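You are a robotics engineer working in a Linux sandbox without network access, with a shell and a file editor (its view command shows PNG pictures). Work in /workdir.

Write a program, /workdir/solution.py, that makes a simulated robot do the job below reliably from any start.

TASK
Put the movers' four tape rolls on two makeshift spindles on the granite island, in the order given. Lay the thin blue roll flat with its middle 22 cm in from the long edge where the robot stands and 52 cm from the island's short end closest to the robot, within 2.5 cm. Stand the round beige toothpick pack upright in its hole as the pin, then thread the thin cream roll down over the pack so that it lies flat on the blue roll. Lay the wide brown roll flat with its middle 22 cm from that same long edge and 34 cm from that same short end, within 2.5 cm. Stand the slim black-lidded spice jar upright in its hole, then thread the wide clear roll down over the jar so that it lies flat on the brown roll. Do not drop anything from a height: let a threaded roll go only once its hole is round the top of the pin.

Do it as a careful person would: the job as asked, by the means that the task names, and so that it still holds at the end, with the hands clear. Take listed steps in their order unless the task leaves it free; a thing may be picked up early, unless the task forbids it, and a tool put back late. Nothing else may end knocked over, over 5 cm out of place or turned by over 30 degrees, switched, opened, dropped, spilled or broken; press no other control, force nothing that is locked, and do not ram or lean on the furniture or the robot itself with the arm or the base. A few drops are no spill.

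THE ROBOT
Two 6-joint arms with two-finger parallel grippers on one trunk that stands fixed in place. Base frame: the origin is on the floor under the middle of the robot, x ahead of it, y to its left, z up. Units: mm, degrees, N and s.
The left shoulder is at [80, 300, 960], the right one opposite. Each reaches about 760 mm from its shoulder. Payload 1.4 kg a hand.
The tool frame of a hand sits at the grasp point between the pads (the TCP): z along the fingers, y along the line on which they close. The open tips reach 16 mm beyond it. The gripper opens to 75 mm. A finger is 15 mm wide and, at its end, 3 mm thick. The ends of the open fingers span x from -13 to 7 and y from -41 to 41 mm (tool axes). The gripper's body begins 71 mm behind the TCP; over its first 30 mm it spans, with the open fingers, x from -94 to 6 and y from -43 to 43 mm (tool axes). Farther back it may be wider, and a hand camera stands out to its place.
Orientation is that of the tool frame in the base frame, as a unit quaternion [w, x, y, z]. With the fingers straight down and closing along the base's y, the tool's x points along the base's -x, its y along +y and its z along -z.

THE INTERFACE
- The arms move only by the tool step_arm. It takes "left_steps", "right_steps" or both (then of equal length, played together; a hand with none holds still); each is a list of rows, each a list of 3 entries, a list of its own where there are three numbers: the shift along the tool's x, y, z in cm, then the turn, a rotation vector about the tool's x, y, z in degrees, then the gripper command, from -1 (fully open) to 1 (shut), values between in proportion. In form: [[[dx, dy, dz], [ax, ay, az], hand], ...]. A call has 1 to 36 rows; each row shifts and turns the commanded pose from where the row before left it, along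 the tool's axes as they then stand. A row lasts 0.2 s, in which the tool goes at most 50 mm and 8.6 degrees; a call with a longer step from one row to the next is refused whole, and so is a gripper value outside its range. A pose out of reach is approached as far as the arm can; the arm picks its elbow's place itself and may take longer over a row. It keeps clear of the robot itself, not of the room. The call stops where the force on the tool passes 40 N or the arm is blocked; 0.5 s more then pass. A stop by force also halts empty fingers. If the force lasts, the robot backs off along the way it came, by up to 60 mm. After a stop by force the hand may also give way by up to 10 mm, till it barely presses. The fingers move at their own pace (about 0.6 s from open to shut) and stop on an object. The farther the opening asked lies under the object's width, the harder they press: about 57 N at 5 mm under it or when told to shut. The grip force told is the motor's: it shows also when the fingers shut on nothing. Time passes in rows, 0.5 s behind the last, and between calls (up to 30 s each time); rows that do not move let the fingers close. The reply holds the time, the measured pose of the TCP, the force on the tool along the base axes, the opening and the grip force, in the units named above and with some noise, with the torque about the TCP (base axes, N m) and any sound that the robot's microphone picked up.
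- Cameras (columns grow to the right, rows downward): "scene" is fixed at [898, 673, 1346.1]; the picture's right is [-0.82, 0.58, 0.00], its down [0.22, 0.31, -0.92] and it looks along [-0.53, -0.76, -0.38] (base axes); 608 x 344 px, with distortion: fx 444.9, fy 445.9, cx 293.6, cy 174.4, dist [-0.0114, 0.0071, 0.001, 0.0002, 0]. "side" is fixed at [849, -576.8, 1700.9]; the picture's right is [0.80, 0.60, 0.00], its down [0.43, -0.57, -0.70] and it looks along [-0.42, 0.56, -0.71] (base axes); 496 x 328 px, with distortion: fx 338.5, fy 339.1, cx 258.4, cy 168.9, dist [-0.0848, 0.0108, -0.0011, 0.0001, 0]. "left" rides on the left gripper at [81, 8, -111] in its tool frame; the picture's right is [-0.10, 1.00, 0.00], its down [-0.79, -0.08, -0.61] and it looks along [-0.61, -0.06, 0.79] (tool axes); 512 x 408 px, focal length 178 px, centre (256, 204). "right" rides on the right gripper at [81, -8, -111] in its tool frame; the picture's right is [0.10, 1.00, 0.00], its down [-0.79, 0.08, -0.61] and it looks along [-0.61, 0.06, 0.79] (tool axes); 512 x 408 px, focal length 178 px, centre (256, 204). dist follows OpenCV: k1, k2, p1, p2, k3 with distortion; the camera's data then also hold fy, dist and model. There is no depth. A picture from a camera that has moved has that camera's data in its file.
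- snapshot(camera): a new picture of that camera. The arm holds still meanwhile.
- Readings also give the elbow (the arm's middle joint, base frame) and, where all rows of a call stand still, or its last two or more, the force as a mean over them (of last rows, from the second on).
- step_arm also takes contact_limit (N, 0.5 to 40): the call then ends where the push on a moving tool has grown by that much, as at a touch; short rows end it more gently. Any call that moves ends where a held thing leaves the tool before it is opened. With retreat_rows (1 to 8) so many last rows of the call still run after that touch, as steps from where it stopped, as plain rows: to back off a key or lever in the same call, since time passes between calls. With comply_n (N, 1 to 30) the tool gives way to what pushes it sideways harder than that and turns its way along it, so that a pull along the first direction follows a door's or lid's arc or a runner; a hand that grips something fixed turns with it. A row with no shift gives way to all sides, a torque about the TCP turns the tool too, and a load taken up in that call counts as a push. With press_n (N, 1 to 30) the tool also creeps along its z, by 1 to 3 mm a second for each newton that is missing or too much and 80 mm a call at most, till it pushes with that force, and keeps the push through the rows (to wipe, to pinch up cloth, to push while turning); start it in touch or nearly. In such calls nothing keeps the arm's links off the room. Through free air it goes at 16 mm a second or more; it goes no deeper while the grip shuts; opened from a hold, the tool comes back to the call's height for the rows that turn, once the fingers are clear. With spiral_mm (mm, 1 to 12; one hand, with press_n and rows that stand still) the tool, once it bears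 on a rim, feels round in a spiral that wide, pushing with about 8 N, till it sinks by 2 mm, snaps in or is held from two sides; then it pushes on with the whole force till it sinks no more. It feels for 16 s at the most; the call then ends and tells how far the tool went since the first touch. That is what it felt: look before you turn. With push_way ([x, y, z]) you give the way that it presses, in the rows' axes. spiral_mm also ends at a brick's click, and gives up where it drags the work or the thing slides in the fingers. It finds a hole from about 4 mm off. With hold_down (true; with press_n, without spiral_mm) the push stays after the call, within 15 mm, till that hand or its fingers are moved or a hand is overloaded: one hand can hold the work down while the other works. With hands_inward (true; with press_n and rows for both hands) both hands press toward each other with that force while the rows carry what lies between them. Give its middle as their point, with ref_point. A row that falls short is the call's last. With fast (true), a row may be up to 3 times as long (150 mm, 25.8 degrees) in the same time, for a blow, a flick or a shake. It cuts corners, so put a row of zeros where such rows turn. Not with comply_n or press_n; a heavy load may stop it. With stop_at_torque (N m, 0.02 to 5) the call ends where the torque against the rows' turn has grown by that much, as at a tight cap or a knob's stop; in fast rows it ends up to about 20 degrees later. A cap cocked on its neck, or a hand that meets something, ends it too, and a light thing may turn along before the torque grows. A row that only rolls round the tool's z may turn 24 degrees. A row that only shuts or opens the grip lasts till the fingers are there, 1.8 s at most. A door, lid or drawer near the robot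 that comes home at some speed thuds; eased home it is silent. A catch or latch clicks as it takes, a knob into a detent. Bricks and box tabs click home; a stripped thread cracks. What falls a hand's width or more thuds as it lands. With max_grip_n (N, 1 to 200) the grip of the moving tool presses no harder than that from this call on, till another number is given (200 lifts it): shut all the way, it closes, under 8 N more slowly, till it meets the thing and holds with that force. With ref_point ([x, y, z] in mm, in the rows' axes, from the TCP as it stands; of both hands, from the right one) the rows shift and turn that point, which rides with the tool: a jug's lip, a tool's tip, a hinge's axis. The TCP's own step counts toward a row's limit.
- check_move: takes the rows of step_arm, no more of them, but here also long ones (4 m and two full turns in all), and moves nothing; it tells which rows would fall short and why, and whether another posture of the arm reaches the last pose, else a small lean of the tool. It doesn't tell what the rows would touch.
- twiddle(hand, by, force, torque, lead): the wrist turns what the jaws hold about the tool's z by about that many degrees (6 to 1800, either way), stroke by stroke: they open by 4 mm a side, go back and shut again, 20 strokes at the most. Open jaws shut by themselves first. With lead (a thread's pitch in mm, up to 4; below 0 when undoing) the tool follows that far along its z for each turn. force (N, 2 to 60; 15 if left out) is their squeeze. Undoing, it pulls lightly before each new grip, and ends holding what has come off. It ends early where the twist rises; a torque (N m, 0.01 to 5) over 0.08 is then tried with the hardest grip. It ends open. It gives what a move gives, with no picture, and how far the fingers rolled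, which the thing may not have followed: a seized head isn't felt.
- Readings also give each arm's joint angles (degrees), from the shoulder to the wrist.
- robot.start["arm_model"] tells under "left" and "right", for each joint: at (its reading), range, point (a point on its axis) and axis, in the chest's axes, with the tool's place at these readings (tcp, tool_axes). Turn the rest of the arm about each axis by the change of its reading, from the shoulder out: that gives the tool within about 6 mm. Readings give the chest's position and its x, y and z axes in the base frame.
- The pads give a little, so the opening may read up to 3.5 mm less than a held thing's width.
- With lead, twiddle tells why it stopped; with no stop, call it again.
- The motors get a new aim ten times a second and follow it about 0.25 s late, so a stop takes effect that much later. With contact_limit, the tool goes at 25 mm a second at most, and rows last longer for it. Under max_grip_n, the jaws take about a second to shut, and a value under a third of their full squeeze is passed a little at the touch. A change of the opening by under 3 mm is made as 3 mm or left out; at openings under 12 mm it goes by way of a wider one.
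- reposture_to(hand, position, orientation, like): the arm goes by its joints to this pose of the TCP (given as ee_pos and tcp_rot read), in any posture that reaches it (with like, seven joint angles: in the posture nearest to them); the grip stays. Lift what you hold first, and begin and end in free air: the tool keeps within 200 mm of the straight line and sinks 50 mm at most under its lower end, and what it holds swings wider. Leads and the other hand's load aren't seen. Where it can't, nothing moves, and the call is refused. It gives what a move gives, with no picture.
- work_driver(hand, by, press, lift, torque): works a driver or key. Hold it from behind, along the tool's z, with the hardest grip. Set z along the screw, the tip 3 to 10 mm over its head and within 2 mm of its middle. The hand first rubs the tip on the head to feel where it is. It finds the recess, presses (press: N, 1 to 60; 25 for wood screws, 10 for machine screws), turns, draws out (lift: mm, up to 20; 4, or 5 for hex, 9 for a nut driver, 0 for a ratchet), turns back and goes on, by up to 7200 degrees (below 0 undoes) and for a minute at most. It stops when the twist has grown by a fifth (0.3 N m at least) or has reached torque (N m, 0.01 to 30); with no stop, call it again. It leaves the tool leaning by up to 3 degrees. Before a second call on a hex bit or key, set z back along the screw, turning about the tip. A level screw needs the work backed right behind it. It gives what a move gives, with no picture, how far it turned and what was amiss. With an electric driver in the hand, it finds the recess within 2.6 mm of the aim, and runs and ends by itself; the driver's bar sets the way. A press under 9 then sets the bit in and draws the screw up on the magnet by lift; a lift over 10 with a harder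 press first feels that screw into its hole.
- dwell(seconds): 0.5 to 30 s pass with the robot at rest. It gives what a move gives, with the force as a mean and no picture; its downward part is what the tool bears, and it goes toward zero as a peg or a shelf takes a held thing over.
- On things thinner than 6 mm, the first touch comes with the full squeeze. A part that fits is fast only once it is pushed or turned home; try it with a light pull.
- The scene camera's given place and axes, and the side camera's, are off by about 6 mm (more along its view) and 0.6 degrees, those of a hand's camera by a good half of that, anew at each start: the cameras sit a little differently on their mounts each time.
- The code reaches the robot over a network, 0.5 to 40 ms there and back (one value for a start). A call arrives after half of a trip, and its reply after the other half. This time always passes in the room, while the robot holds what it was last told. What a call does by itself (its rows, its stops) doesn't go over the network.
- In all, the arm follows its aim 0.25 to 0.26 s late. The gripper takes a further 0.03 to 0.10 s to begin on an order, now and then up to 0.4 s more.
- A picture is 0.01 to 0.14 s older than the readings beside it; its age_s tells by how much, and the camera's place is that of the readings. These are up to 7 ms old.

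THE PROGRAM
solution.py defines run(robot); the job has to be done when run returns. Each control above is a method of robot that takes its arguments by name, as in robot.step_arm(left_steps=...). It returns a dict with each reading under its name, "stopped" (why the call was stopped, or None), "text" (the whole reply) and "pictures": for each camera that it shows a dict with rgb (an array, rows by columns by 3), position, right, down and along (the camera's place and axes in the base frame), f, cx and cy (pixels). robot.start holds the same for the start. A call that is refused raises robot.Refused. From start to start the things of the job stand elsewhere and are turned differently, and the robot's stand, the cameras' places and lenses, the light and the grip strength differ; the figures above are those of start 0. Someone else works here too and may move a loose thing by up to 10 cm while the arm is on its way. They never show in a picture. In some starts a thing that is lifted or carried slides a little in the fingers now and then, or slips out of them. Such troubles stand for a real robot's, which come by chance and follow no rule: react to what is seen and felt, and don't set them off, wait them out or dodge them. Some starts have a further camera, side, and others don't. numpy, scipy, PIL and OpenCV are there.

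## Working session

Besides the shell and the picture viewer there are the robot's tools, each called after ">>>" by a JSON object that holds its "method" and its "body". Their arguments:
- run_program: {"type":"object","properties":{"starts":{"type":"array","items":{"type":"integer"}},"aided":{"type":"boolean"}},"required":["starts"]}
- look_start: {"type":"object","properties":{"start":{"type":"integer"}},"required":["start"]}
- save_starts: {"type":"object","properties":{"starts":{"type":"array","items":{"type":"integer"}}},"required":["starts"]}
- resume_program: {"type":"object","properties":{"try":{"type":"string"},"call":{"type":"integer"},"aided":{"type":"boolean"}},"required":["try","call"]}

Start 0 reads:
clock: 0.0
left_ee_pos: [305.4, 301.2, 1032.7]
left_tcp_rot: [-0.001, 0.003, 1.0, 0.004]
left_ft_force: [0.0, 0.3, -0.6]
left_wrist_torque: [0.01, 0.01, -0.03]
left_grip_width: 75.2
left_finger_force: 0.0
left_joint angles: [0.0, 4.9, 0.0, 87.5, 87.7, 90.4, -0.3]
left_elbow: [102.1, 300.1, 1223.2]
right_ee_pos: [237.7, -461.0, 1033.6]
right_tcp_rot: [0.001, 0.004, 1.0, 0.002]
right_ft_force: [0.4, 0.3, -0.5]
right_wrist_torque: [0.02, -0.01, -0.01]
right_grip_width: 75.2
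right_finger_force: 0.1
right_joint angles: [-36.2, 1.5, 0.0, 90.8, 87.7, 89.8, -35.8]
right_elbow: [81.9, -316.0, 1223.9]
chest position: [0.2, -0.1, 959.8]
chest axes: [[1.0, 0.0, 0.0], [0.0, 1.0, 0.0], [0.0, 0.0, 1.0]]
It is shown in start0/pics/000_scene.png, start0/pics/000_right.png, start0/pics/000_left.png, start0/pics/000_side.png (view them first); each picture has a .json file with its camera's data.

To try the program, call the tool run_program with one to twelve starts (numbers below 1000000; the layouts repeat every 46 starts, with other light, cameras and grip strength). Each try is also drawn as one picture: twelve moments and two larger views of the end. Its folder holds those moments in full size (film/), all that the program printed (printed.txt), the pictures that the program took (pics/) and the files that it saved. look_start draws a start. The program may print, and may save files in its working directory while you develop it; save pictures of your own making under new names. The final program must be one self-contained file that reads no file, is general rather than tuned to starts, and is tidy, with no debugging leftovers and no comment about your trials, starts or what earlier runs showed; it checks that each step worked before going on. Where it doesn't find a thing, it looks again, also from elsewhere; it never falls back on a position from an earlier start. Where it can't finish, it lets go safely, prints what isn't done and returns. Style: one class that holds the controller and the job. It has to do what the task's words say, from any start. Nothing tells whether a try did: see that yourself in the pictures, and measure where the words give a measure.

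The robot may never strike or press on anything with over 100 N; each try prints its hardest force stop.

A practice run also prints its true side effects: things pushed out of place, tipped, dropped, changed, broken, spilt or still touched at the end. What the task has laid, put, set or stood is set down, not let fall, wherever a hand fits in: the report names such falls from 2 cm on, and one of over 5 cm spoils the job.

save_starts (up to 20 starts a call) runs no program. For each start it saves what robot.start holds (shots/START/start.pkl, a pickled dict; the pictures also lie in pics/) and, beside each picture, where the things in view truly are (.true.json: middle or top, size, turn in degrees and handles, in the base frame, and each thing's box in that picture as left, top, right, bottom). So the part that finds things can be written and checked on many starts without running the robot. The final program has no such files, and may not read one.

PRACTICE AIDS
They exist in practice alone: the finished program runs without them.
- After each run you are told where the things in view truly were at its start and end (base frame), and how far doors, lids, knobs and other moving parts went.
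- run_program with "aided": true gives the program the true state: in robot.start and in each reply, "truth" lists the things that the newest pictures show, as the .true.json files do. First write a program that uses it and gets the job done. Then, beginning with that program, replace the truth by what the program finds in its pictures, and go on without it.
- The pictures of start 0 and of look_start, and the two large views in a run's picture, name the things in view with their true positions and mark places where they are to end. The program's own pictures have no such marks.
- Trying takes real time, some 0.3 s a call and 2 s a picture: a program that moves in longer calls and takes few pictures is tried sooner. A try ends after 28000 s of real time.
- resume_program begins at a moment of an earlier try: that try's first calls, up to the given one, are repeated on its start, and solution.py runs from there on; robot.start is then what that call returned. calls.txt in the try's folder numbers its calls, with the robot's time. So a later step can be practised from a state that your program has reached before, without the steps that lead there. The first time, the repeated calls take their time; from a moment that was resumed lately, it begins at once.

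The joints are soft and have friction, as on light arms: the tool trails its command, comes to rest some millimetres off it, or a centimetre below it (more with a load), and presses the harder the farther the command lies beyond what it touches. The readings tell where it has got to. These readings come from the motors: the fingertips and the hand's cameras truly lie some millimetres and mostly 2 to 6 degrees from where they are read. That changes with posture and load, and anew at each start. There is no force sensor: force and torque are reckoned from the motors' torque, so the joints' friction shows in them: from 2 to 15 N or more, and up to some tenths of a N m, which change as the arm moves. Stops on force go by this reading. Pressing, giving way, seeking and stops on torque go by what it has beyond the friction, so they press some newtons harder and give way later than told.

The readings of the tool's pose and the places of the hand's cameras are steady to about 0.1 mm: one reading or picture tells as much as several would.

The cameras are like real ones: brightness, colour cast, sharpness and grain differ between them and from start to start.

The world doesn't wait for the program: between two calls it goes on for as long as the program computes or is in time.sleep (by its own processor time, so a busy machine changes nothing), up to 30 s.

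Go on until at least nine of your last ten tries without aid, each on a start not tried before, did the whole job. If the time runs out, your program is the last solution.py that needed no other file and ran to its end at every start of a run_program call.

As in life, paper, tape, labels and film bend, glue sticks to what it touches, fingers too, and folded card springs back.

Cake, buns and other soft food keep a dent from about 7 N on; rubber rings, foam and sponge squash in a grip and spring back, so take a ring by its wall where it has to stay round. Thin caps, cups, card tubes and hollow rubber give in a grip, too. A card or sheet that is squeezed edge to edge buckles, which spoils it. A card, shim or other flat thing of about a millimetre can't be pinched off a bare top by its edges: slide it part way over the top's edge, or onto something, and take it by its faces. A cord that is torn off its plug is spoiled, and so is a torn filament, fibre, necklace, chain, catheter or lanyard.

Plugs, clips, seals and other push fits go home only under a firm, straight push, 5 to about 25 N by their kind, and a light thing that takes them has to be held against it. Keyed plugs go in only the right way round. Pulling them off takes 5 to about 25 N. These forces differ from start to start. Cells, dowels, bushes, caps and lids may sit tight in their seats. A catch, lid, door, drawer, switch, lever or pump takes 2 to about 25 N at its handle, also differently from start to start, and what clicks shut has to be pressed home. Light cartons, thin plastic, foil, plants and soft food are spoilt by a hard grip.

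```bash
cd /workdir; ls -laR . | head -50; cat start0/pics/*.json; nproc; free -g; python3 -V
```

```text
.:
total 16
drwxr-xr-x  4 agent agent 4096 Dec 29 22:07 .
drwxr-xr-x 22 root  root  4096 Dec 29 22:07 ..
drwxr-xr-x  2 agent agent 4096 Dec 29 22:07 pics
drwxr-xr-x  3 agent agent 4096 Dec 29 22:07 start0

./pics:
total 8
drwxr-xr-x 2 agent agent 4096 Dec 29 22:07 .
drwxr-xr-x 4 agent agent 4096 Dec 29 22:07 ..

./start0:
total 12
drwxr-xr-x 3 agent agent 4096 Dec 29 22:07 .
drwxr-xr-x 4 agent agent 4096 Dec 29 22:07 ..
drwxr-xr-x 2 agent agent 4096 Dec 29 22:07 pics

./start0/pics:
total 1284
drwxr-xr-x 2 agent agent   4096 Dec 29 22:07 .
drwxr-xr-x 3 agent agent   4096 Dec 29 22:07 ..
-rw-r--r-- 1 agent agent    196 Jan  1  1970 000_left.json
-rw-r--r-- 1 agent agent 359839 Jan  1  1970 000_left.png
-rw-r--r-- 1 agent agent    197 Jan  1  1970 000_right.json
-rw-r--r-- 1 agent agent 274392 Jan  1  1970 000_right.png
-rw-r--r-- 1 agent agent    272 Jan  1  1970 000_scene.json
-rw-r--r-- 1 agent agent 352392 Jan  1  1970 000_scene.png
-rw-r--r-- 1 agent agent    274 Jan  1  1970 000_side.json
-rw-r--r-- 1 agent agent 297664 Jan  1  1970 000_side.png
{"position": [225.0, 309.0, 1144.0], "right": [0.1029, 0.9947, 0.0063], "down": [0.7862, -0.0853, 0.6121], "along": [0.6093, -0.058, -0.7908], "f": 177.7, "cx": 256.0, "cy": 204.0, "age_s": 0.031}{"position": [157.4, -468.6, 1144.1], "right": [-0.0916, 0.9958, 0.0026], "down": [0.7851, 0.0706, 0.6154], "along": [0.6125, 0.0584, -0.7883], "f": 177.7, "cx": 256.0, "cy": 204.0, "age_s": 0.036}{"position": [898.0, 673.0, 1346.1], "right": [-0.8178, 0.5755, 0.0], "down": [0.219, 0.3112, -0.9248], "along": [-0.5322, -0.7563, -0.3805], "f": 444.9, "cx": 293.6, "cy": 174.4, "fy": 445.9, "dist": [-0.0114, 0.0071, 0.001, 0.0002, 0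], "model": "radial", "age_s": 0.043}{"position": [849.0, -576.8, 1700.9], "right": [0.7978, 0.6029, 0.0], "down": [0.4286, -0.5672, -0.7033], "along": [-0.424, 0.5611, -0.7109], "f": 338.5, "cx": 258.4, "cy": 168.9, "fy": 339.1, "dist": [-0.0848, 0.0108, -0.0011, 0.0001, 0], "model": "radial", "age_s": 0.036}2
               total        used        free      shared  buff/cache   available
Mem:               3           0           3           0           0           3
Swap:              0           0           0
Python 3.13.15
```

View /workdir/start0/pics/000_scene.png

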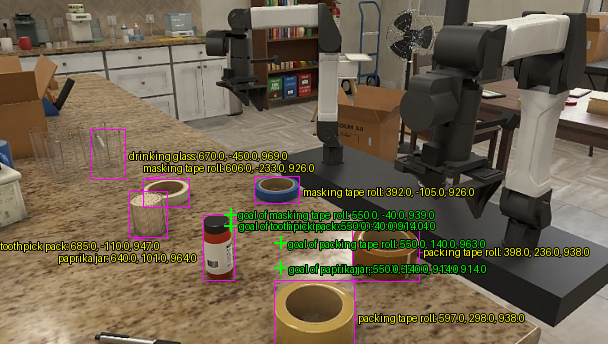

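View /workdir/start0/pics/000_side.png

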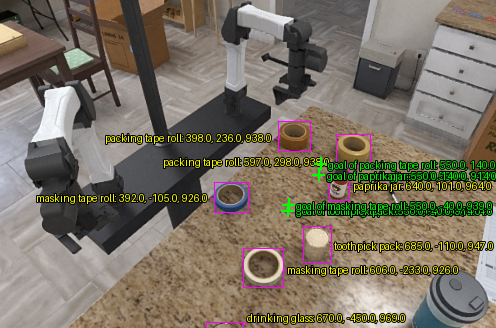

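View /workdir/start0/pics/000_left.png

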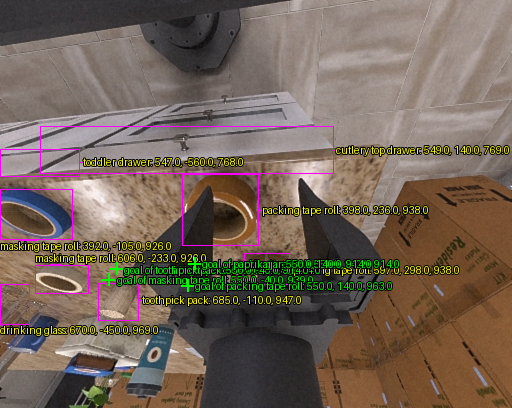

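View /workdir/start0/pics/000_right.png

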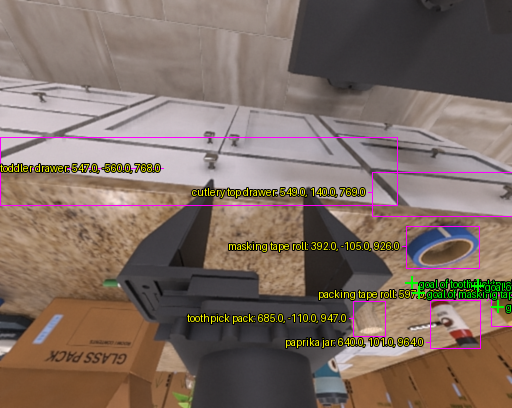

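>>> {"method": "save_starts", "body": {"starts": [0,1,2,3,4,5,6,7,8,9,10,11,12,13,14,15,16,17,18,19]}}

```text
shots/0: start.pkl, pics/000_scene.true.json, pics/000_right.true.json, pics/000_left.true.json, pics/000_side.true.json
shots/1: start.pkl, pics/000_scene.true.json, pics/000_right.true.json, pics/000_left.true.json, pics/000_side.true.json
shots/2: start.pkl, pics/000_scene.true.json, pics/000_right.true.json, pics/000_left.true.json, pics/000_side.true.json
shots/3: start.pkl, pics/000_scene.true.json, pics/000_right.true.json, pics/000_left.true.json, pics/000_side.true.json
shots/4: start.pkl, pics/000_scene.true.json, pics/000_right.true.json, pics/000_left.true.json, pics/000_side.true.json
shots/5: start.pkl, pics/000_scene.true.json, pics/000_right.true.json, pics/000_left.true.json, pics/000_side.true.json
shots/6: start.pkl, pics/000_scene.true.json, pics/000_right.true.json, pics/000_left.true.json, pics/000_side.true.json
shots/7: start.pkl, pics/000_scene.true.json, pics/000_right.true.json, pics/000_left.true.json, pics/000_side.true.json
shots/8: start.pkl, pics/000_scene.true.json, pics/000_right.true.json, pics/000_left.true.json, pics/000_side.true.json
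shots/9: start.pkl, pics/000_scene.true.json, pics/000_right.true.json, pics/000_left.true.json, pics/000_side.true.json
shots/10: start.pkl, pics/000_scene.true.json, pics/000_right.true.json, pics/000_left.true.json, pics/000_side.true.json
shots/11: start.pkl, pics/000_scene.true.json, pics/000_right.true.json, pics/000_left.true.json, pics/000_side.true.json
shots/12: start.pkl, pics/000_scene.true.json, pics/000_right.true.json, pics/000_left.true.json, pics/000_side.true.json
shots/13: start.pkl, pics/000_scene.true.json, pics/000_right.true.json, pics/000_left.true.json, pics/000_side.true.json
shots/14: start.pkl, pics/000_scene.true.json, pics/000_right.true.json, pics/000_left.true.json, pics/000_side.true.json
shots/15: start.pkl, pics/000_scene.true.json, pics/000_right.true.json, pics/000_left.true.json, pics/000_side.true.json
shots/16: start.pkl, pics/000_scene.true.json, pics/000_right.true.json, pics/000_left.true.json, pics/000_side.true.json
shots/17: start.pkl, pics/000_scene.true.json, pics/000_right.true.json, pics/000_left.true.json, pics/000_side.true.json
shots/18: start.pkl, pics/000_scene.true.json, pics/000_right.true.json, pics/000_left.true.json, pics/000_side.true.json
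shots/19: start.pkl, pics/000_scene.true.json, pics/000_right.true.json, pics/000_left.true.json, pics/000_side.true.json
```

```bash
cd /workdir; ls -R shots | head -40; pip list 2>/dev/null
```

```text
shots:
0
1
10
11
12
13
14
15
16
17
18
19
2
3
4
5
6
7
8
9

shots/0:
pics
start.pkl

shots/0/pics:
000_left.json
000_left.png
000_left.true.json
000_right.json
000_right.png
000_right.true.json
000_scene.json
000_scene.png
000_scene.true.json
000_side.json
000_side.png
000_side.true.json
```

```bash
cd /workdir; ls; cat shots/0/pics/000_scene.true.json; echo; cat shots/0/pics/000_left.true.json; echo; python3 -c "
import pickle
d=pickle.load(open('shots/0/start.pkl','rb'))
for k,v in d.items():
    if k=='pictures':
        for c,p in v.items(): print(c,{a:(b if a!='rgb' else b.shape) for a,b in p.items()})
    else: print(k,repr(v))
"; python3 -c "
import cv2,scipy,numpy,PIL;print(cv2.__version__,scipy.__version__,numpy.__version__,PIL.__version__)"; python3 -c "import matplotlib"; python3 -c "import sklearn"; python3 -c "import torch"; which gcc g++ cc
```

```text
pics
shots
start0
{"time_s": 0.0, "things": [{"name": "masking tape roll", "centre": [392.0, -105.0, 926.0], "size": [100.0, 100.0, 24.0], "yaw": -57.0, "tilt": 0, "foot_top_z": [914.0, 938.0], "box": [254, 176, 299, 203]}, {"name": "near corner of the island", "top": [490.0, 50.0, 914.0], "size": [600.0, 220.0], "yaw": -90.0}, {"name": "toothpick pack", "centre": [685.0, -110.0, 947.0], "size": [60.0, 60.0, 66.0], "yaw": -90.0, "tilt": 0, "foot_top_z": [914.0, 980.0], "box": [129, 191, 167, 237]}, {"name": "masking tape roll", "centre": [606.0, -233.0, 926.0], "size": [100.0, 100.0, 24.0], "yaw": 87.0, "tilt": 0, "foot_top_z": [914.0, 938.0], "box": [143, 179, 189, 207]}, {"name": "packing tape roll", "centre":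 [398.0, 236.0, 938.0], "size": [108.0, 108.0, 48.0], "yaw": 177.0, "tilt": 0, "foot_top_z": [914.0, 962.0], "box": [352, 224, 419, 281]}, {"name": "paprika jar", "centre": [640.0, 101.0, 964.0], "size": [44.0, 44.0, 100.0], "yaw": -4.0, "tilt": 0, "foot_top_z": [914.0, 1014.0], "box": [203, 215, 234, 280]}, {"name": "packing tape roll", "centre": [597.0, 298.0, 938.0], "size": [108.0, 108.0, 48.0], "yaw": -87.0, "tilt": 0, "foot_top_z": [914.0, 962.0], "box": [274, 280, 354, 355]}, {"name": "cutlery top drawer", "centre": [549.0, 140.0, 769.0], "handles": [[325.0, 140.0, 788.0]], "moves": "slides", "axis": [-1.0, 0.0, 0.0], "now": 0.0, "shut_open": [0.0, 430.0]}, {"name": "toddler drawer", "centre": [547.0, -560.0, 768.0], "handles": [[325.0, -560.0, 788.0]], "moves": "slides", "axis": [-1.0, 0.0, 0.0], "now": 0.0, "shut_open": [0.0, 430.0]}, {"name": "drinking glass", "centre": [670.0, -450.0, 969.0], "size": [70.0, 68.0, 110.0], "yaw": -90.0, "tilt": 0, "foot_top_z": [914.0, 1024.0], "box": [90, 129, 125, 179]}]}
{"time_s": 0.0, "things": [{"name": "masking tape roll", "centre": [392.0, -105.0, 926.0], "size": [100.0, 100.0, 24.0], "yaw": -57.0, "tilt": 0, "foot_top_z": [914.0, 938.0], "box": [0, 189, 72, 239]}, {"name": "near corner of the island", "top": [490.0, 50.0, 914.0], "size": [600.0, 220.0], "yaw": -90.0}, {"name": "toothpick pack", "centre": [685.0, -110.0, 947.0], "size": [60.0, 60.0, 66.0], "yaw": -90.0, "tilt": 0, "foot_top_z": [914.0, 980.0], "box": [98, 283, 138, 320]}, {"name": "masking tape roll", "centre": [606.0, -233.0, 926.0], "size": [100.0, 100.0, 24.0], "yaw": 87.0, "tilt": 0, "foot_top_z": [914.0, 938.0], "box": [35, 265, 88, 293]}, {"name": "packing tape roll", "centre": [398.0, 236.0, 938.0], "size": [108.0, 108.0, 48.0], "yaw": 177.0, "tilt":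 0, "foot_top_z": [914.0, 962.0], "box": [182, 174, 258, 245]}, {"name": "paprika jar", "centre": [640.0, 101.0, 964.0], "size": [44.0, 44.0, 100.0], "yaw": -4.0, "tilt": 0, "foot_top_z": [914.0, 1014.0]}, {"name": "packing tape roll", "centre": [597.0, 298.0, 938.0], "size": [108.0, 108.0, 48.0], "yaw": -87.0, "tilt": 0, "foot_top_z": [914.0, 962.0], "box": [244, 253, 289, 284]}, {"name": "cutlery top drawer", "centre": [549.0, 140.0, 769.0], "handles": [[325.0, 140.0, 788.0]], "moves": "slides", "axis": [-1.0, 0.0, 0.0], "now": 0.0, "shut_open": [0.0, 430.0], "box": [40, 126, 333, 173]}, {"name": "toddler drawer", "centre": [547.0, -560.0, 768.0], "handles": [[325.0, -560.0, 788.0]], "moves": "slides", "axis": [-1.0, 0.0, 0.0], "now": 0.0, "shut_open": [0.0, 430.0], "box": [0, 149, 79, 176]}, {"name": "drinking glass", "centre": [670.0, -450.0, 969.0], "size": [70.0, 68.0, 110.0], "yaw": -90.0, "tilt": 0, "foot_top_z": [914.0, 1024.0], "box": [0, 284, 29, 324]}]}
stopped None
text 'clock: 0.0\nleft_ee_pos: [305.4, 301.2, 1032.7]\nleft_tcp_rot: [-0.001, 0.003, 1.0, 0.004]\nleft_ft_force: [0.0, 0.3, -0.6]\nleft_wrist_torque: [0.01, 0.01, -0.03]\nleft_grip_width: 75.2\nleft_finger_force: 0.0\nleft_joint angles: [0.0, 4.9, 0.0, 87.5, 87.7, 90.4, -0.3]\nleft_elbow: [102.1, 300.1, 1223.2]\nright_ee_pos: [237.7, -461.0, 1033.6]\nright_tcp_rot: [0.001, 0.004, 1.0, 0.002]\nright_ft_force: [0.4, 0.3, -0.5]\nright_wrist_torque: [0.02, -0.01, -0.01]\nright_grip_width: 75.2\nright_finger_force: 0.1\nright_joint angles: [-36.2, 1.5, 0.0, 90.8, 87.7, 89.8, -35.8]\nright_elbow: [81.9, -316.0, 1223.9]\nchest position: [0.2, -0.1, 959.8]\nchest axes: [[1.0, 0.0, 0.0], [0.0, 1.0, 0.0], [0.0, 0.0, 1.0]]'
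clock 0.0
left_ee_pos [305.4, 301.2, 1032.7]
left_tcp_rot [-0.001, 0.003, 1.0, 0.004]
left_ft_force [0.0, 0.3, -0.6]
left_wrist_torque [0.01, 0.01, -0.03]
left_grip_width 75.2
left_finger_force 0.0
left_joint angles [0.0, 4.9, 0.0, 87.5, 87.7, 90.4, -0.3]
left_elbow [102.1, 300.1, 1223.2]
right_ee_pos [237.7, -461.0, 1033.6]
right_tcp_rot [0.001, 0.004, 1.0, 0.002]
right_ft_force [0.4, 0.3, -0.5]
right_wrist_torque [0.02, -0.01, -0.01]
right_grip_width 75.2
right_finger_force 0.1
right_joint angles [-36.2, 1.5, 0.0, 90.8, 87.7, 89.8, -35.8]
right_elbow [81.9, -316.0, 1223.9]
chest position [0.2, -0.1, 959.8]
chest axes [[1.0, 0.0, 0.0], [0.0, 1.0, 0.0], [0.0, 0.0, 1.0]]
scene {'position': array([ 898. ,  673. , 1346.1]), 'right': array([-0.8178,  0.5755,  0.    ]), 'down': array([ 0.219 ,  0.3112, -0.9248]), 'along': array([-0.5322, -0.7563, -0.3805]), 'f': 444.9, 'cx': 293.6, 'cy': 174.4, 'fy': 445.9, 'dist': array([-0.0114,  0.0071,  0.001 ,  0.0002,  0.    ]), 'model': 'radial', 'age_s': 0.043, 'rgb': (344, 608, 3)}
right {'position': array([ 157.4, -468.6, 1144.1]), 'right': array([-0.0916,  0.9958,  0.0026]), 'down': array([0.7851, 0.0706, 0.6154]), 'along': array([ 0.6125,  0.0584, -0.7883]), 'f': 177.7, 'cx': 256.0, 'cy': 204.0, 'age_s': 0.036, 'rgb': (408, 512, 3)}
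left {'position': array([ 225.,  309., 1144.]), 'right': array([0.1029, 0.9947, 0.0063]), 'down': array([ 0.7862, -0.0853,  0.6121]), 'along': array([ 0.6093, -0.058 , -0.7908]), 'f': 177.7, 'cx': 256.0, 'cy': 204.0, 'age_s': 0.031, 'rgb': (408, 512, 3)}
side {'position': array([ 849. , -576.8, 1700.9]), 'right': array([0.7978, 0.6029, 0.    ]), 'down': array([ 0.4286, -0.5672, -0.7033]), 'along': array([-0.424 ,  0.5611, -0.7109]), 'f': 338.5, 'cx': 258.4, 'cy': 168.9, 'fy': 339.1, 'dist': array([-0.0848,  0.0108, -0.0011,  0.0001,  0.    ]), 'model': 'radial', 'age_s': 0.036, 'rgb': (328, 496, 3)}
arm_model {'left': {'at': [0.02, 4.89, 0.0, 87.46, 87.72, 90.37, -0.33], 'range': [[-148.0, 173.0], [-88.0, 118.0], [0.0, 0.0], [2.0, 175.0], [-88.0, 88.0], [2.0, 178.0], [-118.0, 118.0]], 'point': [[60.0, 300.0, -40.9], [80.0, 300.0, 0.0], [80.0, 300.0, 0.0], [102.5, 300.0, 263.0], [349.7, 299.9, 313.0], [389.2, 299.9, 238.9], [349.6, 300.1, 203.7]], 'axis': [[0.0, 0.0, -1.0], [0.0004, 1.0, 0.0], [0.0, 0.0, 0.0], [0.0004, 1.0, 0.0], [0.0004, 1.0, 0.0], [1.0, -0.0004, -0.0012], [0.0012, -0.0064, 1.0]], 'slides': [False, False, False, False, False, False, False], 'tcp': [305.5, 301.2, 72.7], 'tool_axes': [[-1.0, 0.0062, 0.0013], [0.0062, 1.0, 0.0064], [-0.0012, 0.0064, -1.0]]}, 'right': {'at': [-36.16, 1.48, 0.0, 90.85, 87.66, 89.78, -35.78], 'range': [[-148.0, 173.0], [-88.0, 118.0], [0.0, 0.0], [2.0, 175.0], [-88.0, 88.0], [2.0, 178.0], [-118.0, 118.0]], 'point': [[60.0, -300.0, -40.9], [76.2, -311.8, 0.0], [76.2, -311.8, 0.0], [81.7, -315.8, 263.9], [281.3, -461.7, 313.9], [313.2, -485.0, 239.9], [281.4, -461.6, 204.6]], 'axis': [[0.0, 0.0, 1.0], [0.5901, 0.8073, 0.0], [0.0, 0.0, 0.0], [0.5901, 0.8073, 0.0], [0.5901, 0.8073, 0.0], [-0.8073, 0.5901, -0.0001], [0.0023, 0.0029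, -1.0]], 'slides': [False, False, False, False, False, False, False], 'tcp': [237.7, -460.9, 73.5], 'tool_axes': [[-1.0, 0.0067, -0.0023], [0.0067, 1.0, 0.003], [0.0023, 0.0029, -1.0]]}}
4.12.0 1.16.1 2.3.5 12.3.0Traceback (most recent call last):
  File "<string>", line 1, in <module>
    import matplotlib
ModuleNotFoundError: No module named 'matplotlib'
Traceback (most recent call last):
  File "<string>", line 1, in <module>
    import sklearn
ModuleNotFoundError: No module named 'sklearn'
Traceback (most recent call last):
  File "<string>", line 1, in <module>
    import torch
ModuleNotFoundError: No module named 'torch'
which: no gcc in (/usr/local/sbin:/usr/local/bin:/usr/sbin:/usr/bin:/sbin:/bin)
which: no g++ in (/usr/local/sbin:/usr/local/bin:/usr/sbin:/usr/bin:/sbin:/bin)
which: no cc in (/usr/local/sbin:/usr/local/bin:/usr/sbin:/usr/bin:/sbin:/bin)
```

```bash
cd /workdir; mkdir -p dev view; cat > dev/summ.py <<'E'
import json,glob,pickle,sys,os
for s in sorted(int(x) for x in os.listdir('shots')):
    d=pickle.load(open(f'shots/{s}/start.pkl','rb'))
    th={}
    for f in glob.glob(f'shots/{s}/pics/*.true.json'):
        for t in json.load(open(f))['things']:
            k=(t['name'],tuple(t.get('centre',t.get('top'))))
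            th[k]=t
    print(s,list(d['pictures']), 'L',d['left_ee_pos'],'R',d['right_ee_pos'],'chest',d['chest position'], 'scene',d['pictures']['scene']['position'],d['pictures']['scene']['f'],d['pictures']['scene']['rgb'].shape)
    for k,t in sorted(th.items()):
        if 'drawer' in k[0]: continue
        print('    ',k,t.get('size'),t.get('yaw'))
E
python3 dev/summ.py
```

```text
0 ['scene', 'right', 'left', 'side'] L [305.4, 301.2, 1032.7] R [237.7, -461.0, 1033.6] chest [0.2, -0.1, 959.8] scene [ 898.   673.  1346.1] 444.9 (344, 608, 3)
     ('drinking glass', (670.0, -450.0, 969.0)) [70.0, 68.0, 110.0] -90.0
     ('masking tape roll', (392.0, -105.0, 926.0)) [100.0, 100.0, 24.0] -57.0
     ('masking tape roll', (606.0, -233.0, 926.0)) [100.0, 100.0, 24.0] 87.0
     ('near corner of the island', (490.0, 50.0, 914.0)) [600.0, 220.0] -90.0
     ('packing tape roll', (398.0, 236.0, 938.0)) [108.0, 108.0, 48.0] 177.0
     ('packing tape roll', (597.0, 298.0, 938.0)) [108.0, 108.0, 48.0] -87.0
     ('paprika jar', (640.0, 101.0, 964.0)) [44.0, 44.0, 100.0] -4.0
     ('toothpick pack', (685.0, -110.0, 947.0)) [60.0, 60.0, 66.0] -90.0
1 ['scene', 'right', 'left', 'side'] L [305.6, 302.5, 1032.9] R [237.1, -463.4, 1034.7] chest [0.1, 0.0, 960.1] scene [ 948.2 -711.5 1440.2] 428.0 (344, 608, 3)
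     ('drinking glass', (670.0, -550.0, 969.0)) [70.0, 68.0, 110.0] -90.0
     ('masking tape roll', (450.0, -153.0, 926.0)) [100.0, 100.0, 24.0] 84.0
     ('masking tape roll', (497.0, -336.0, 926.0)) [100.0, 100.0, 24.0] -103.0
     ('near corner of the island', (490.0, -50.0, 914.0)) [600.0, 220.0] -90.0
     ('packing tape roll', (449.0, 118.0, 938.0)) [108.0, 108.0, 48.0] 111.0
     ('packing tape roll', (570.0, 290.0, 938.0)) [108.0, 108.0, 48.0] -90.0
     ('paprika jar', (652.0, 149.0, 964.0)) [44.0, 44.0, 100.0] -172.0
     ('toothpick pack', (650.0, -140.0, 947.0)) [60.0, 60.0, 66.0] -90.0
2 ['scene', 'right', 'left', 'side'] L [305.5, 300.4, 1033.3] R [238.0, -461.1, 1034.1] chest [0.0, -0.1, 960.1] scene [1185.9 -504.4 1365.8] 466.8 (344, 608, 3)
     ('drinking glass', (670.0, -450.0, 969.0)) [70.0, 68.0, 110.0] -90.0
     ('masking tape roll', (487.0, -117.0, 926.0)) [100.0, 100.0, 24.0] -93.0
     ('masking tape roll', (561.0, -250.0, 926.0)) [100.0, 100.0, 24.0] -73.0
     ('near corner of the island', (490.0, 50.0, 914.0)) [600.0, 220.0] -90.0
     ('packing tape roll', (415.0, 234.0, 938.0)) [108.0, 108.0, 48.0] 49.0
     ('packing tape roll', (588.0, 301.0, 938.0)) [108.0, 108.0, 48.0] -176.0
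     ('paprika jar', (695.0, 130.0, 964.0)) [44.0, 44.0, 100.0] 94.0
     ('toothpick pack', (698.0, -110.0, 947.0)) [60.0, 60.0, 66.0] -90.0
3 ['scene', 'right', 'left', 'side'] L [306.2, 300.3, 1033.0] R [237.6, -461.9, 1034.4] chest [-0.0, 0.3, 960.1] scene [ 693.5 -877.4 1387.3] 382.4 (344, 608, 3)
     ('masking tape roll', (409.0, -261.0, 926.0)) [100.0, 100.0, 24.0] -2.0
     ('masking tape roll', (448.0, -385.0, 926.0)) [100.0, 100.0, 24.0] 78.0
     ('near corner of the island', (490.0, -150.0, 914.0)) [600.0, 220.0] -90.0
     ('packing tape roll', (516.0, 31.0, 938.0)) [108.0, 108.0, 48.0] -117.0
     ('packing tape roll', (570.0, 186.0, 938.0)) [108.0, 108.0, 48.0] -90.0
     ('paprika jar', (685.0, 56.0, 964.0)) [44.0, 44.0, 100.0] -96.0
     ('toothpick pack', (650.0, -244.0, 947.0)) [60.0, 60.0, 66.0] -90.0
4 ['scene', 'right', 'left', 'side'] L [305.1, 299.8, 884.1] R [306.0, -298.2, 884.4] chest [-0.1, -0.1, 960.1] scene [1137.2 -527.1 1245.6] 456.7 (344, 608, 3)
     ('drinking glass', (720.0, -400.0, 969.0)) [70.0, 68.0, 110.0] -90.0
     ('masking tape roll', (567.0, -89.0, 926.0)) [100.0, 100.0, 24.0] 99.0
     ('masking tape roll', (620.0, -227.0, 926.0)) [100.0, 100.0, 24.0] -90.0
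     ('near corner of the island', (540.0, 100.0, 914.0)) [600.0, 220.0] -90.0
     ('packing tape roll', (482.0, 207.0, 938.0)) [108.0, 108.0, 48.0] 91.0
     ('packing tape roll', (626.0, 341.0, 938.0)) [108.0, 108.0, 48.0] 80.0
     ('paprika jar', (714.0, 109.0, 964.0)) [44.0, 44.0, 100.0] -24.0
     ('toothpick pack', (700.0, -117.0, 947.0)) [60.0, 60.0, 66.0] -90.0
5 ['scene', 'right', 'left', 'side'] L [305.8, 297.4, 1033.1] R [236.8, -462.4, 1034.3] chest [0.1, 0.1, 960.1] scene [ 740.6 -867.2 1336.9] 466.8 (344, 608, 3)
     ('drinking glass', (670.0, -450.0, 969.0)) [70.0, 68.0, 110.0] -90.0
     ('masking tape roll', (394.0, -169.0, 926.0)) [100.0, 100.0, 24.0] -6.0
     ('masking tape roll', (570.0, -249.0, 926.0)) [100.0, 100.0, 24.0] -90.0
     ('near corner of the island', (490.0, 50.0, 914.0)) [600.0, 220.0] -90.0
     ('packing tape roll', (457.0, 105.0, 938.0)) [108.0, 108.0, 48.0] -12.0
     ('packing tape roll', (604.0, 306.0, 938.0)) [108.0, 108.0, 48.0] -34.0
     ('paprika jar', (687.0, 125.0, 964.0)) [44.0, 44.0, 100.0] 23.0
     ('toothpick pack', (650.0, -139.0, 947.0)) [60.0, 60.0, 66.0] -90.0
6 ['scene', 'right', 'left', 'side'] L [306.1, 300.4, 885.1] R [306.8, -297.9, 884.1] chest [-0.2, 0.1, 960.1] scene [1023.1  662.8 1271.4] 466.8 (344, 608, 3)
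     ('masking tape roll', (455.0, -253.0, 926.0)) [100.0, 100.0, 24.0] 48.0
     ('masking tape roll', (620.0, -327.0, 926.0)) [100.0, 100.0, 24.0] -90.0
     ('near corner of the island', (540.0, 0.0, 914.0)) [600.0, 220.0] -90.0
     ('packing tape roll', (473.0, 95.0, 938.0)) [108.0, 108.0, 48.0] -73.0
     ('packing tape roll', (632.0, 286.0, 938.0)) [108.0, 108.0, 48.0] 136.0
     ('paprika jar', (726.0, 96.0, 964.0)) [44.0, 44.0, 100.0] 65.0
     ('toothpick pack', (700.0, -217.0, 947.0)) [60.0, 60.0, 66.0] -90.0
7 ['scene', 'right', 'left', 'side'] L [301.9, 300.1, 889.7] R [306.6, -298.0, 884.7] chest [0.1, 0.2, 960.1] scene [1085.7 -617.8 1428.6] 403.2 (344, 608, 3)
     ('masking tape roll', (502.0, -157.0, 926.0)) [100.0, 100.0, 24.0] 6.0
     ('masking tape roll', (614.0, -304.0, 926.0)) [100.0, 100.0, 24.0] -146.0
     ('near corner of the island', (540.0, 0.0, 914.0)) [600.0, 220.0] -90.0
     ('packing tape roll', (598.0, 192.0, 938.0)) [108.0, 108.0, 48.0] -91.0
     ('packing tape roll', (620.0, 314.0, 938.0)) [108.0, 108.0, 48.0] -90.0
     ('paprika jar', (829.0, 267.0, 964.0)) [44.0, 44.0, 100.0] -116.0
     ('toothpick pack', (700.0, -116.0, 947.0)) [60.0, 60.0, 66.0] -90.0
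8 ['scene', 'right', 'left', 'side'] L [305.6, 299.2, 1033.1] R [237.0, -463.5, 1034.7] chest [0.0, -0.3, 960.1] scene [1133.9 -570.8 1438.3] 456.9 (344, 608, 3)
     ('drinking glass', (670.0, -450.0, 969.0)) [70.0, 68.0, 110.0] -90.0
     ('masking tape roll', (430.0, -129.0, 926.0)) [100.0, 100.0, 24.0] -10.0
     ('masking tape roll', (591.0, -245.0, 926.0)) [100.0, 100.0, 24.0] -3.0
     ('near corner of the island', (490.0, 50.0, 914.0)) [600.0, 220.0] -90.0
     ('packing tape roll', (456.0, 210.0, 938.0)) [108.0, 108.0, 48.0] 118.0
     ('packing tape roll', (570.0, 349.0, 938.0)) [108.0, 108.0, 48.0] -90.0
     ('paprika jar', (703.0, 364.0, 964.0)) [44.0, 44.0, 100.0] 41.0
     ('toothpick pack', (650.0, -81.0, 947.0)) [60.0, 60.0, 66.0] -90.0
9 ['scene', 'right', 'left', 'side'] L [303.3, 298.3, 1031.2] R [236.7, -462.9, 1034.4] chest [-0.1, 0.0, 960.1] scene [ 978.7 -724.2 1447. ] 466.8 (344, 608, 3)
     ('drinking glass', (670.0, -450.0, 969.0)) [70.0, 68.0, 110.0] -90.0
     ('masking tape roll', (482.0, -131.0, 926.0)) [100.0, 100.0, 24.0] -97.0
     ('masking tape roll', (570.0, -259.0, 926.0)) [100.0, 100.0, 24.0] -90.0
     ('near corner of the island', (490.0, 50.0, 914.0)) [600.0, 220.0] -90.0
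     ('packing tape roll', (477.0, 138.0, 938.0)) [108.0, 108.0, 48.0] 178.0
     ('packing tape roll', (561.0, 335.0, 938.0)) [108.0, 108.0, 48.0] -91.0
     ('paprika jar', (659.0, 136.0, 964.0)) [44.0, 44.0, 100.0] -138.0
     ('toothpick pack', (650.0, -149.0, 947.0)) [60.0, 60.0, 66.0] -90.0
10 ['scene', 'right', 'left', 'side'] L [306.0, 299.9, 884.8] R [305.8, -297.8, 884.7] chest [0.0, 0.2, 960.1] scene [1274.9 -204.3 1329.7] 466.8 (344, 608, 3)
     ('drinking glass', (720.0, -450.0, 969.0)) [70.0, 68.0, 110.0] -90.0
     ('masking tape roll', (492.0, -97.0, 926.0)) [100.0, 100.0, 24.0] 5.0
     ('masking tape roll', (620.0, -262.0, 926.0)) [100.0, 100.0, 24.0] -90.0
     ('near corner of the island', (540.0, 50.0, 914.0)) [600.0, 220.0] -90.0
     ('packing tape roll', (481.0, 273.0, 938.0)) [108.0, 108.0, 48.0] 92.0
     ('packing tape roll', (632.0, 314.0, 938.0)) [108.0, 108.0, 48.0] -172.0
     ('paprika jar', (695.0, 136.0, 964.0)) [44.0, 44.0, 100.0] 159.0
     ('toothpick pack', (700.0, -152.0, 947.0)) [60.0, 60.0, 66.0] -90.0
11 ['scene', 'right', 'left', 'side'] L [305.7, 301.9, 1033.0] R [237.0, -463.2, 1034.3] chest [0.1, 0.2, 960.1] scene [1042.3 -670.4 1367.5] 466.8 (344, 608, 3)
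     ('drinking glass', (670.0, -450.0, 969.0)) [70.0, 68.0, 110.0] -90.0
     ('masking tape roll', (410.0, -102.0, 926.0)) [100.0, 100.0, 24.0] 46.0
     ('masking tape roll', (616.0, -220.0, 926.0)) [100.0, 100.0, 24.0] -90.0
     ('near corner of the island', (490.0, 50.0, 914.0)) [600.0, 220.0] -90.0
     ('packing tape roll', (392.0, 190.0, 938.0)) [108.0, 108.0, 48.0] 58.0
     ('packing tape roll', (587.0, 304.0, 938.0)) [108.0, 108.0, 48.0] 120.0
     ('paprika jar', (673.0, 178.0, 964.0)) [44.0, 44.0, 100.0] 27.0
     ('toothpick pack', (696.0, -110.0, 947.0)) [60.0, 60.0, 66.0] -90.0
12 ['scene', 'right', 'left', 'side'] L [305.7, 300.0, 883.7] R [292.5, -378.9, 884.4] chest [-0.0, -0.1, 960.0] scene [ 893.8 -792.9 1442.8] 360.0 (344, 608, 3)
     ('masking tape roll', (425.0, -220.0, 926.0)) [100.0, 100.0, 24.0] 2.0
     ('masking tape roll', (588.0, -403.0, 926.0)) [100.0, 100.0, 24.0] 23.0
     ('near corner of the island', (540.0, -100.0, 914.0)) [600.0, 220.0] -90.0
     ('packing tape roll', (469.0, 183.0, 938.0)) [108.0, 108.0, 48.0] -91.0
     ('packing tape roll', (620.0, 235.0, 938.0)) [108.0, 108.0, 48.0] -90.0
     ('paprika jar', (731.0, 68.0, 964.0)) [44.0, 44.0, 100.0] -178.0
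     ('toothpick pack', (700.0, -195.0, 947.0)) [60.0, 60.0, 66.0] -90.0
13 ['scene', 'right', 'left', 'side'] L [306.3, 300.7, 1033.4] R [235.2, -460.5, 1034.1] chest [0.0, 0.1, 960.0] scene [1214.4  261.3 1279.3] 466.8 (344, 608, 3)
     ('drinking glass', (670.0, -500.0, 969.0)) [70.0, 68.0, 110.0] -90.0
     ('masking tape roll', (373.0, -118.0, 926.0)) [100.0, 100.0, 24.0] 91.0
     ('masking tape roll', (584.0, -235.0, 926.0)) [100.0, 100.0, 24.0] 87.0
     ('near corner of the island', (490.0, 0.0, 914.0)) [600.0, 220.0] -90.0
     ('packing tape roll', (373.0, 188.0, 938.0)) [108.0, 108.0, 48.0] 6.0
     ('packing tape roll', (570.0, 299.0, 938.0)) [108.0, 108.0, 48.0] -90.0
     ('paprika jar', (653.0, 168.0, 964.0)) [44.0, 44.0, 100.0] -75.0
     ('toothpick pack', (650.0, -131.0, 947.0)) [60.0, 60.0, 66.0] -90.0
14 ['scene', 'right', 'left', 'side'] L [306.3, 302.4, 884.9] R [306.8, -299.8, 884.5] chest [0.0, -0.0, 960.1] scene [1317.   180.  1398.8] 466.8 (344, 608, 3)
     ('masking tape roll', (467.0, -214.0, 926.0)) [100.0, 100.0, 24.0] 172.0
     ('masking tape roll', (624.0, -354.0, 926.0)) [100.0, 100.0, 24.0] 65.0
     ('near corner of the island', (540.0, -100.0, 914.0)) [600.0, 220.0] -90.0
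     ('packing tape roll', (453.0, 89.0, 938.0)) [108.0, 108.0, 48.0] 164.0
     ('packing tape roll', (620.0, 228.0, 938.0)) [108.0, 108.0, 48.0] -90.0
     ('paprika jar', (781.0, 175.0, 964.0)) [44.0, 44.0, 100.0] 58.0
     ('toothpick pack', (700.0, -202.0, 947.0)) [60.0, 60.0, 66.0] -90.0
15 ['scene', 'right', 'left', 'side'] L [303.3, 300.3, 1032.6] R [237.2, -462.7, 1034.5] chest [0.1, 0.1, 960.0] scene [1209.   381.7 1401.7] 466.8 (344, 608, 3)
     ('masking tape roll', (424.0, -304.0, 926.0)) [100.0, 100.0, 24.0] -177.0
     ('masking tape roll', (582.0, -420.0, 926.0)) [100.0, 100.0, 24.0] 114.0
     ('near corner of the island', (540.0, -200.0, 914.0)) [600.0, 220.0] -90.0
     ('packing tape roll', (447.0, 59.0, 938.0)) [108.0, 108.0, 48.0] -141.0
     ('packing tape roll', (620.0, 131.0, 938.0)) [108.0, 108.0, 48.0] -90.0
     ('paprika jar', (808.0, 113.0, 964.0)) [44.0, 44.0, 100.0] 86.0
     ('toothpick pack', (700.0, -299.0, 947.0)) [60.0, 60.0, 66.0] -90.0
16 ['scene', 'right', 'left', 'side'] L [305.5, 298.0, 1033.6] R [237.9, -464.7, 1035.2] chest [-0.1, 0.3, 960.0] scene [ 977.3  648.9 1245.9] 466.8 (344, 608, 3)
     ('masking tape roll', (493.0, -284.0, 926.0)) [100.0, 100.0, 24.0] 5.0
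     ('masking tape roll', (593.0, -446.0, 926.0)) [100.0, 100.0, 24.0] 19.0
     ('near corner of the island', (490.0, -150.0, 914.0)) [600.0, 220.0] -90.0
     ('packing tape roll', (503.0, -8.0, 938.0)) [108.0, 108.0, 48.0] 38.0
     ('packing tape roll', (570.0, 149.0, 938.0)) [108.0, 108.0, 48.0] -90.0
     ('paprika jar', (758.0, 85.0, 964.0)) [44.0, 44.0, 100.0] -11.0
     ('toothpick pack', (650.0, -281.0, 947.0)) [60.0, 60.0, 66.0] -90.0
17 ['scene', 'right', 'left', 'side'] L [306.3, 301.6, 884.2] R [304.4, -301.0, 884.1] chest [0.2, 0.1, 960.2] scene [1007.8  633.2 1409. ] 418.6 (344, 608, 3)
     ('masking tape roll', (461.0, -135.0, 926.0)) [100.0, 100.0, 24.0] -74.0
     ('masking tape roll', (601.0, -283.0, 926.0)) [100.0, 100.0, 24.0] -174.0
     ('near corner of the island', (540.0, 0.0, 914.0)) [600.0, 220.0] -90.0
     ('packing tape roll', (535.0, 116.0, 938.0)) [108.0, 108.0, 48.0] -61.0
     ('packing tape roll', (659.0, 269.0, 938.0)) [108.0, 108.0, 48.0] 166.0
     ('paprika jar', (811.0, 259.0, 964.0)) [44.0, 44.0, 100.0] -90.0
     ('toothpick pack', (736.0, -160.0, 947.0)) [60.0, 60.0, 66.0] -90.0
18 ['scene', 'right', 'left', 'side'] L [306.7, 299.9, 884.4] R [304.8, -298.2, 884.1] chest [0.1, -0.1, 960.1] scene [ 609.8  780.  1395.5] 417.8 (344, 608, 3)
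     ('masking tape roll', (519.0, -146.0, 926.0)) [100.0, 100.0, 24.0] -85.0
     ('masking tape roll', (655.0, -320.0, 926.0)) [100.0, 100.0, 24.0] -90.0
     ('near corner of the island', (540.0, -50.0, 914.0)) [600.0, 220.0] -90.0
     ('packing tape roll', (484.0, 174.0, 938.0)) [108.0, 108.0, 48.0] -104.0
     ('packing tape roll', (643.0, 248.0, 938.0)) [108.0, 108.0, 48.0] -150.0
     ('paprika jar', (714.0, 41.0, 964.0)) [44.0, 44.0, 100.0] 92.0
     ('toothpick pack', (735.0, -210.0, 947.0)) [60.0, 60.0, 66.0] -90.0
19 ['scene', 'right', 'left', 'side'] L [306.6, 300.5, 1032.8] R [237.9, -461.5, 1033.7] chest [0.2, 0.1, 959.9] scene [1133.4 -551.3 1355. ] 413.7 (344, 608, 3)
     ('drinking glass', (670.0, -550.0, 969.0)) [70.0, 68.0, 110.0] -90.0
     ('masking tape roll', (371.0, -126.0, 926.0)) [100.0, 100.0, 24.0] -82.0
     ('masking tape roll', (595.0, -353.0, 926.0)) [100.0, 100.0, 24.0] 55.0
     ('near corner of the island', (490.0, -50.0, 914.0)) [600.0, 220.0] -90.0
     ('packing tape roll', (418.0, 161.0, 938.0)) [108.0, 108.0, 48.0] -167.0
     ('packing tape roll', (570.0, 268.0, 938.0)) [108.0, 108.0, 48.0] -90.0
     ('paprika jar', (677.0, 256.0, 964.0)) [44.0, 44.0, 100.0] 157.0
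     ('toothpick pack', (650.0, -162.0, 947.0)) [60.0, 60.0, 66.0] -90.0
```

```bash
cd /workdir; cat > dev/mont.py <<'E'
import pickle,sys,cv2,numpy as np
cam=sys.argv[1]; ss=[int(x) for x in sys.argv[3:]]
ims=[]
for s in ss:
    d=pickle.load(open(f'shots/{s}/start.pkl','rb'))
    if cam not in d['pictures']: continue
    im=d['pictures'][cam]['rgb'][:,:,::-1].copy()
    c=np.zeros((410,620,3),np.uint8); h,w=im.shape[:2]; c[:min(h,410),:min(w,620)]=im[:410,:620]
    cv2.putText(c,str(s),(5,20),0,0.7,(0,255,255),2); ims.append(c)
while len(ims)%3: ims.append(ims[0]*0)
cv2.imwrite(sys.argv[2],np.vstack([np.hstack(ims[i:i+3]) for i in range(0,len(ims),3)]))
E
python3 dev/mont.py scene view/m1.png 0 1 2 3 4 5 6 7 8; python3 dev/mont.py scene view/m2.png 9 10 11 12 13 14 15 16 17
```

```text
(no output)
```

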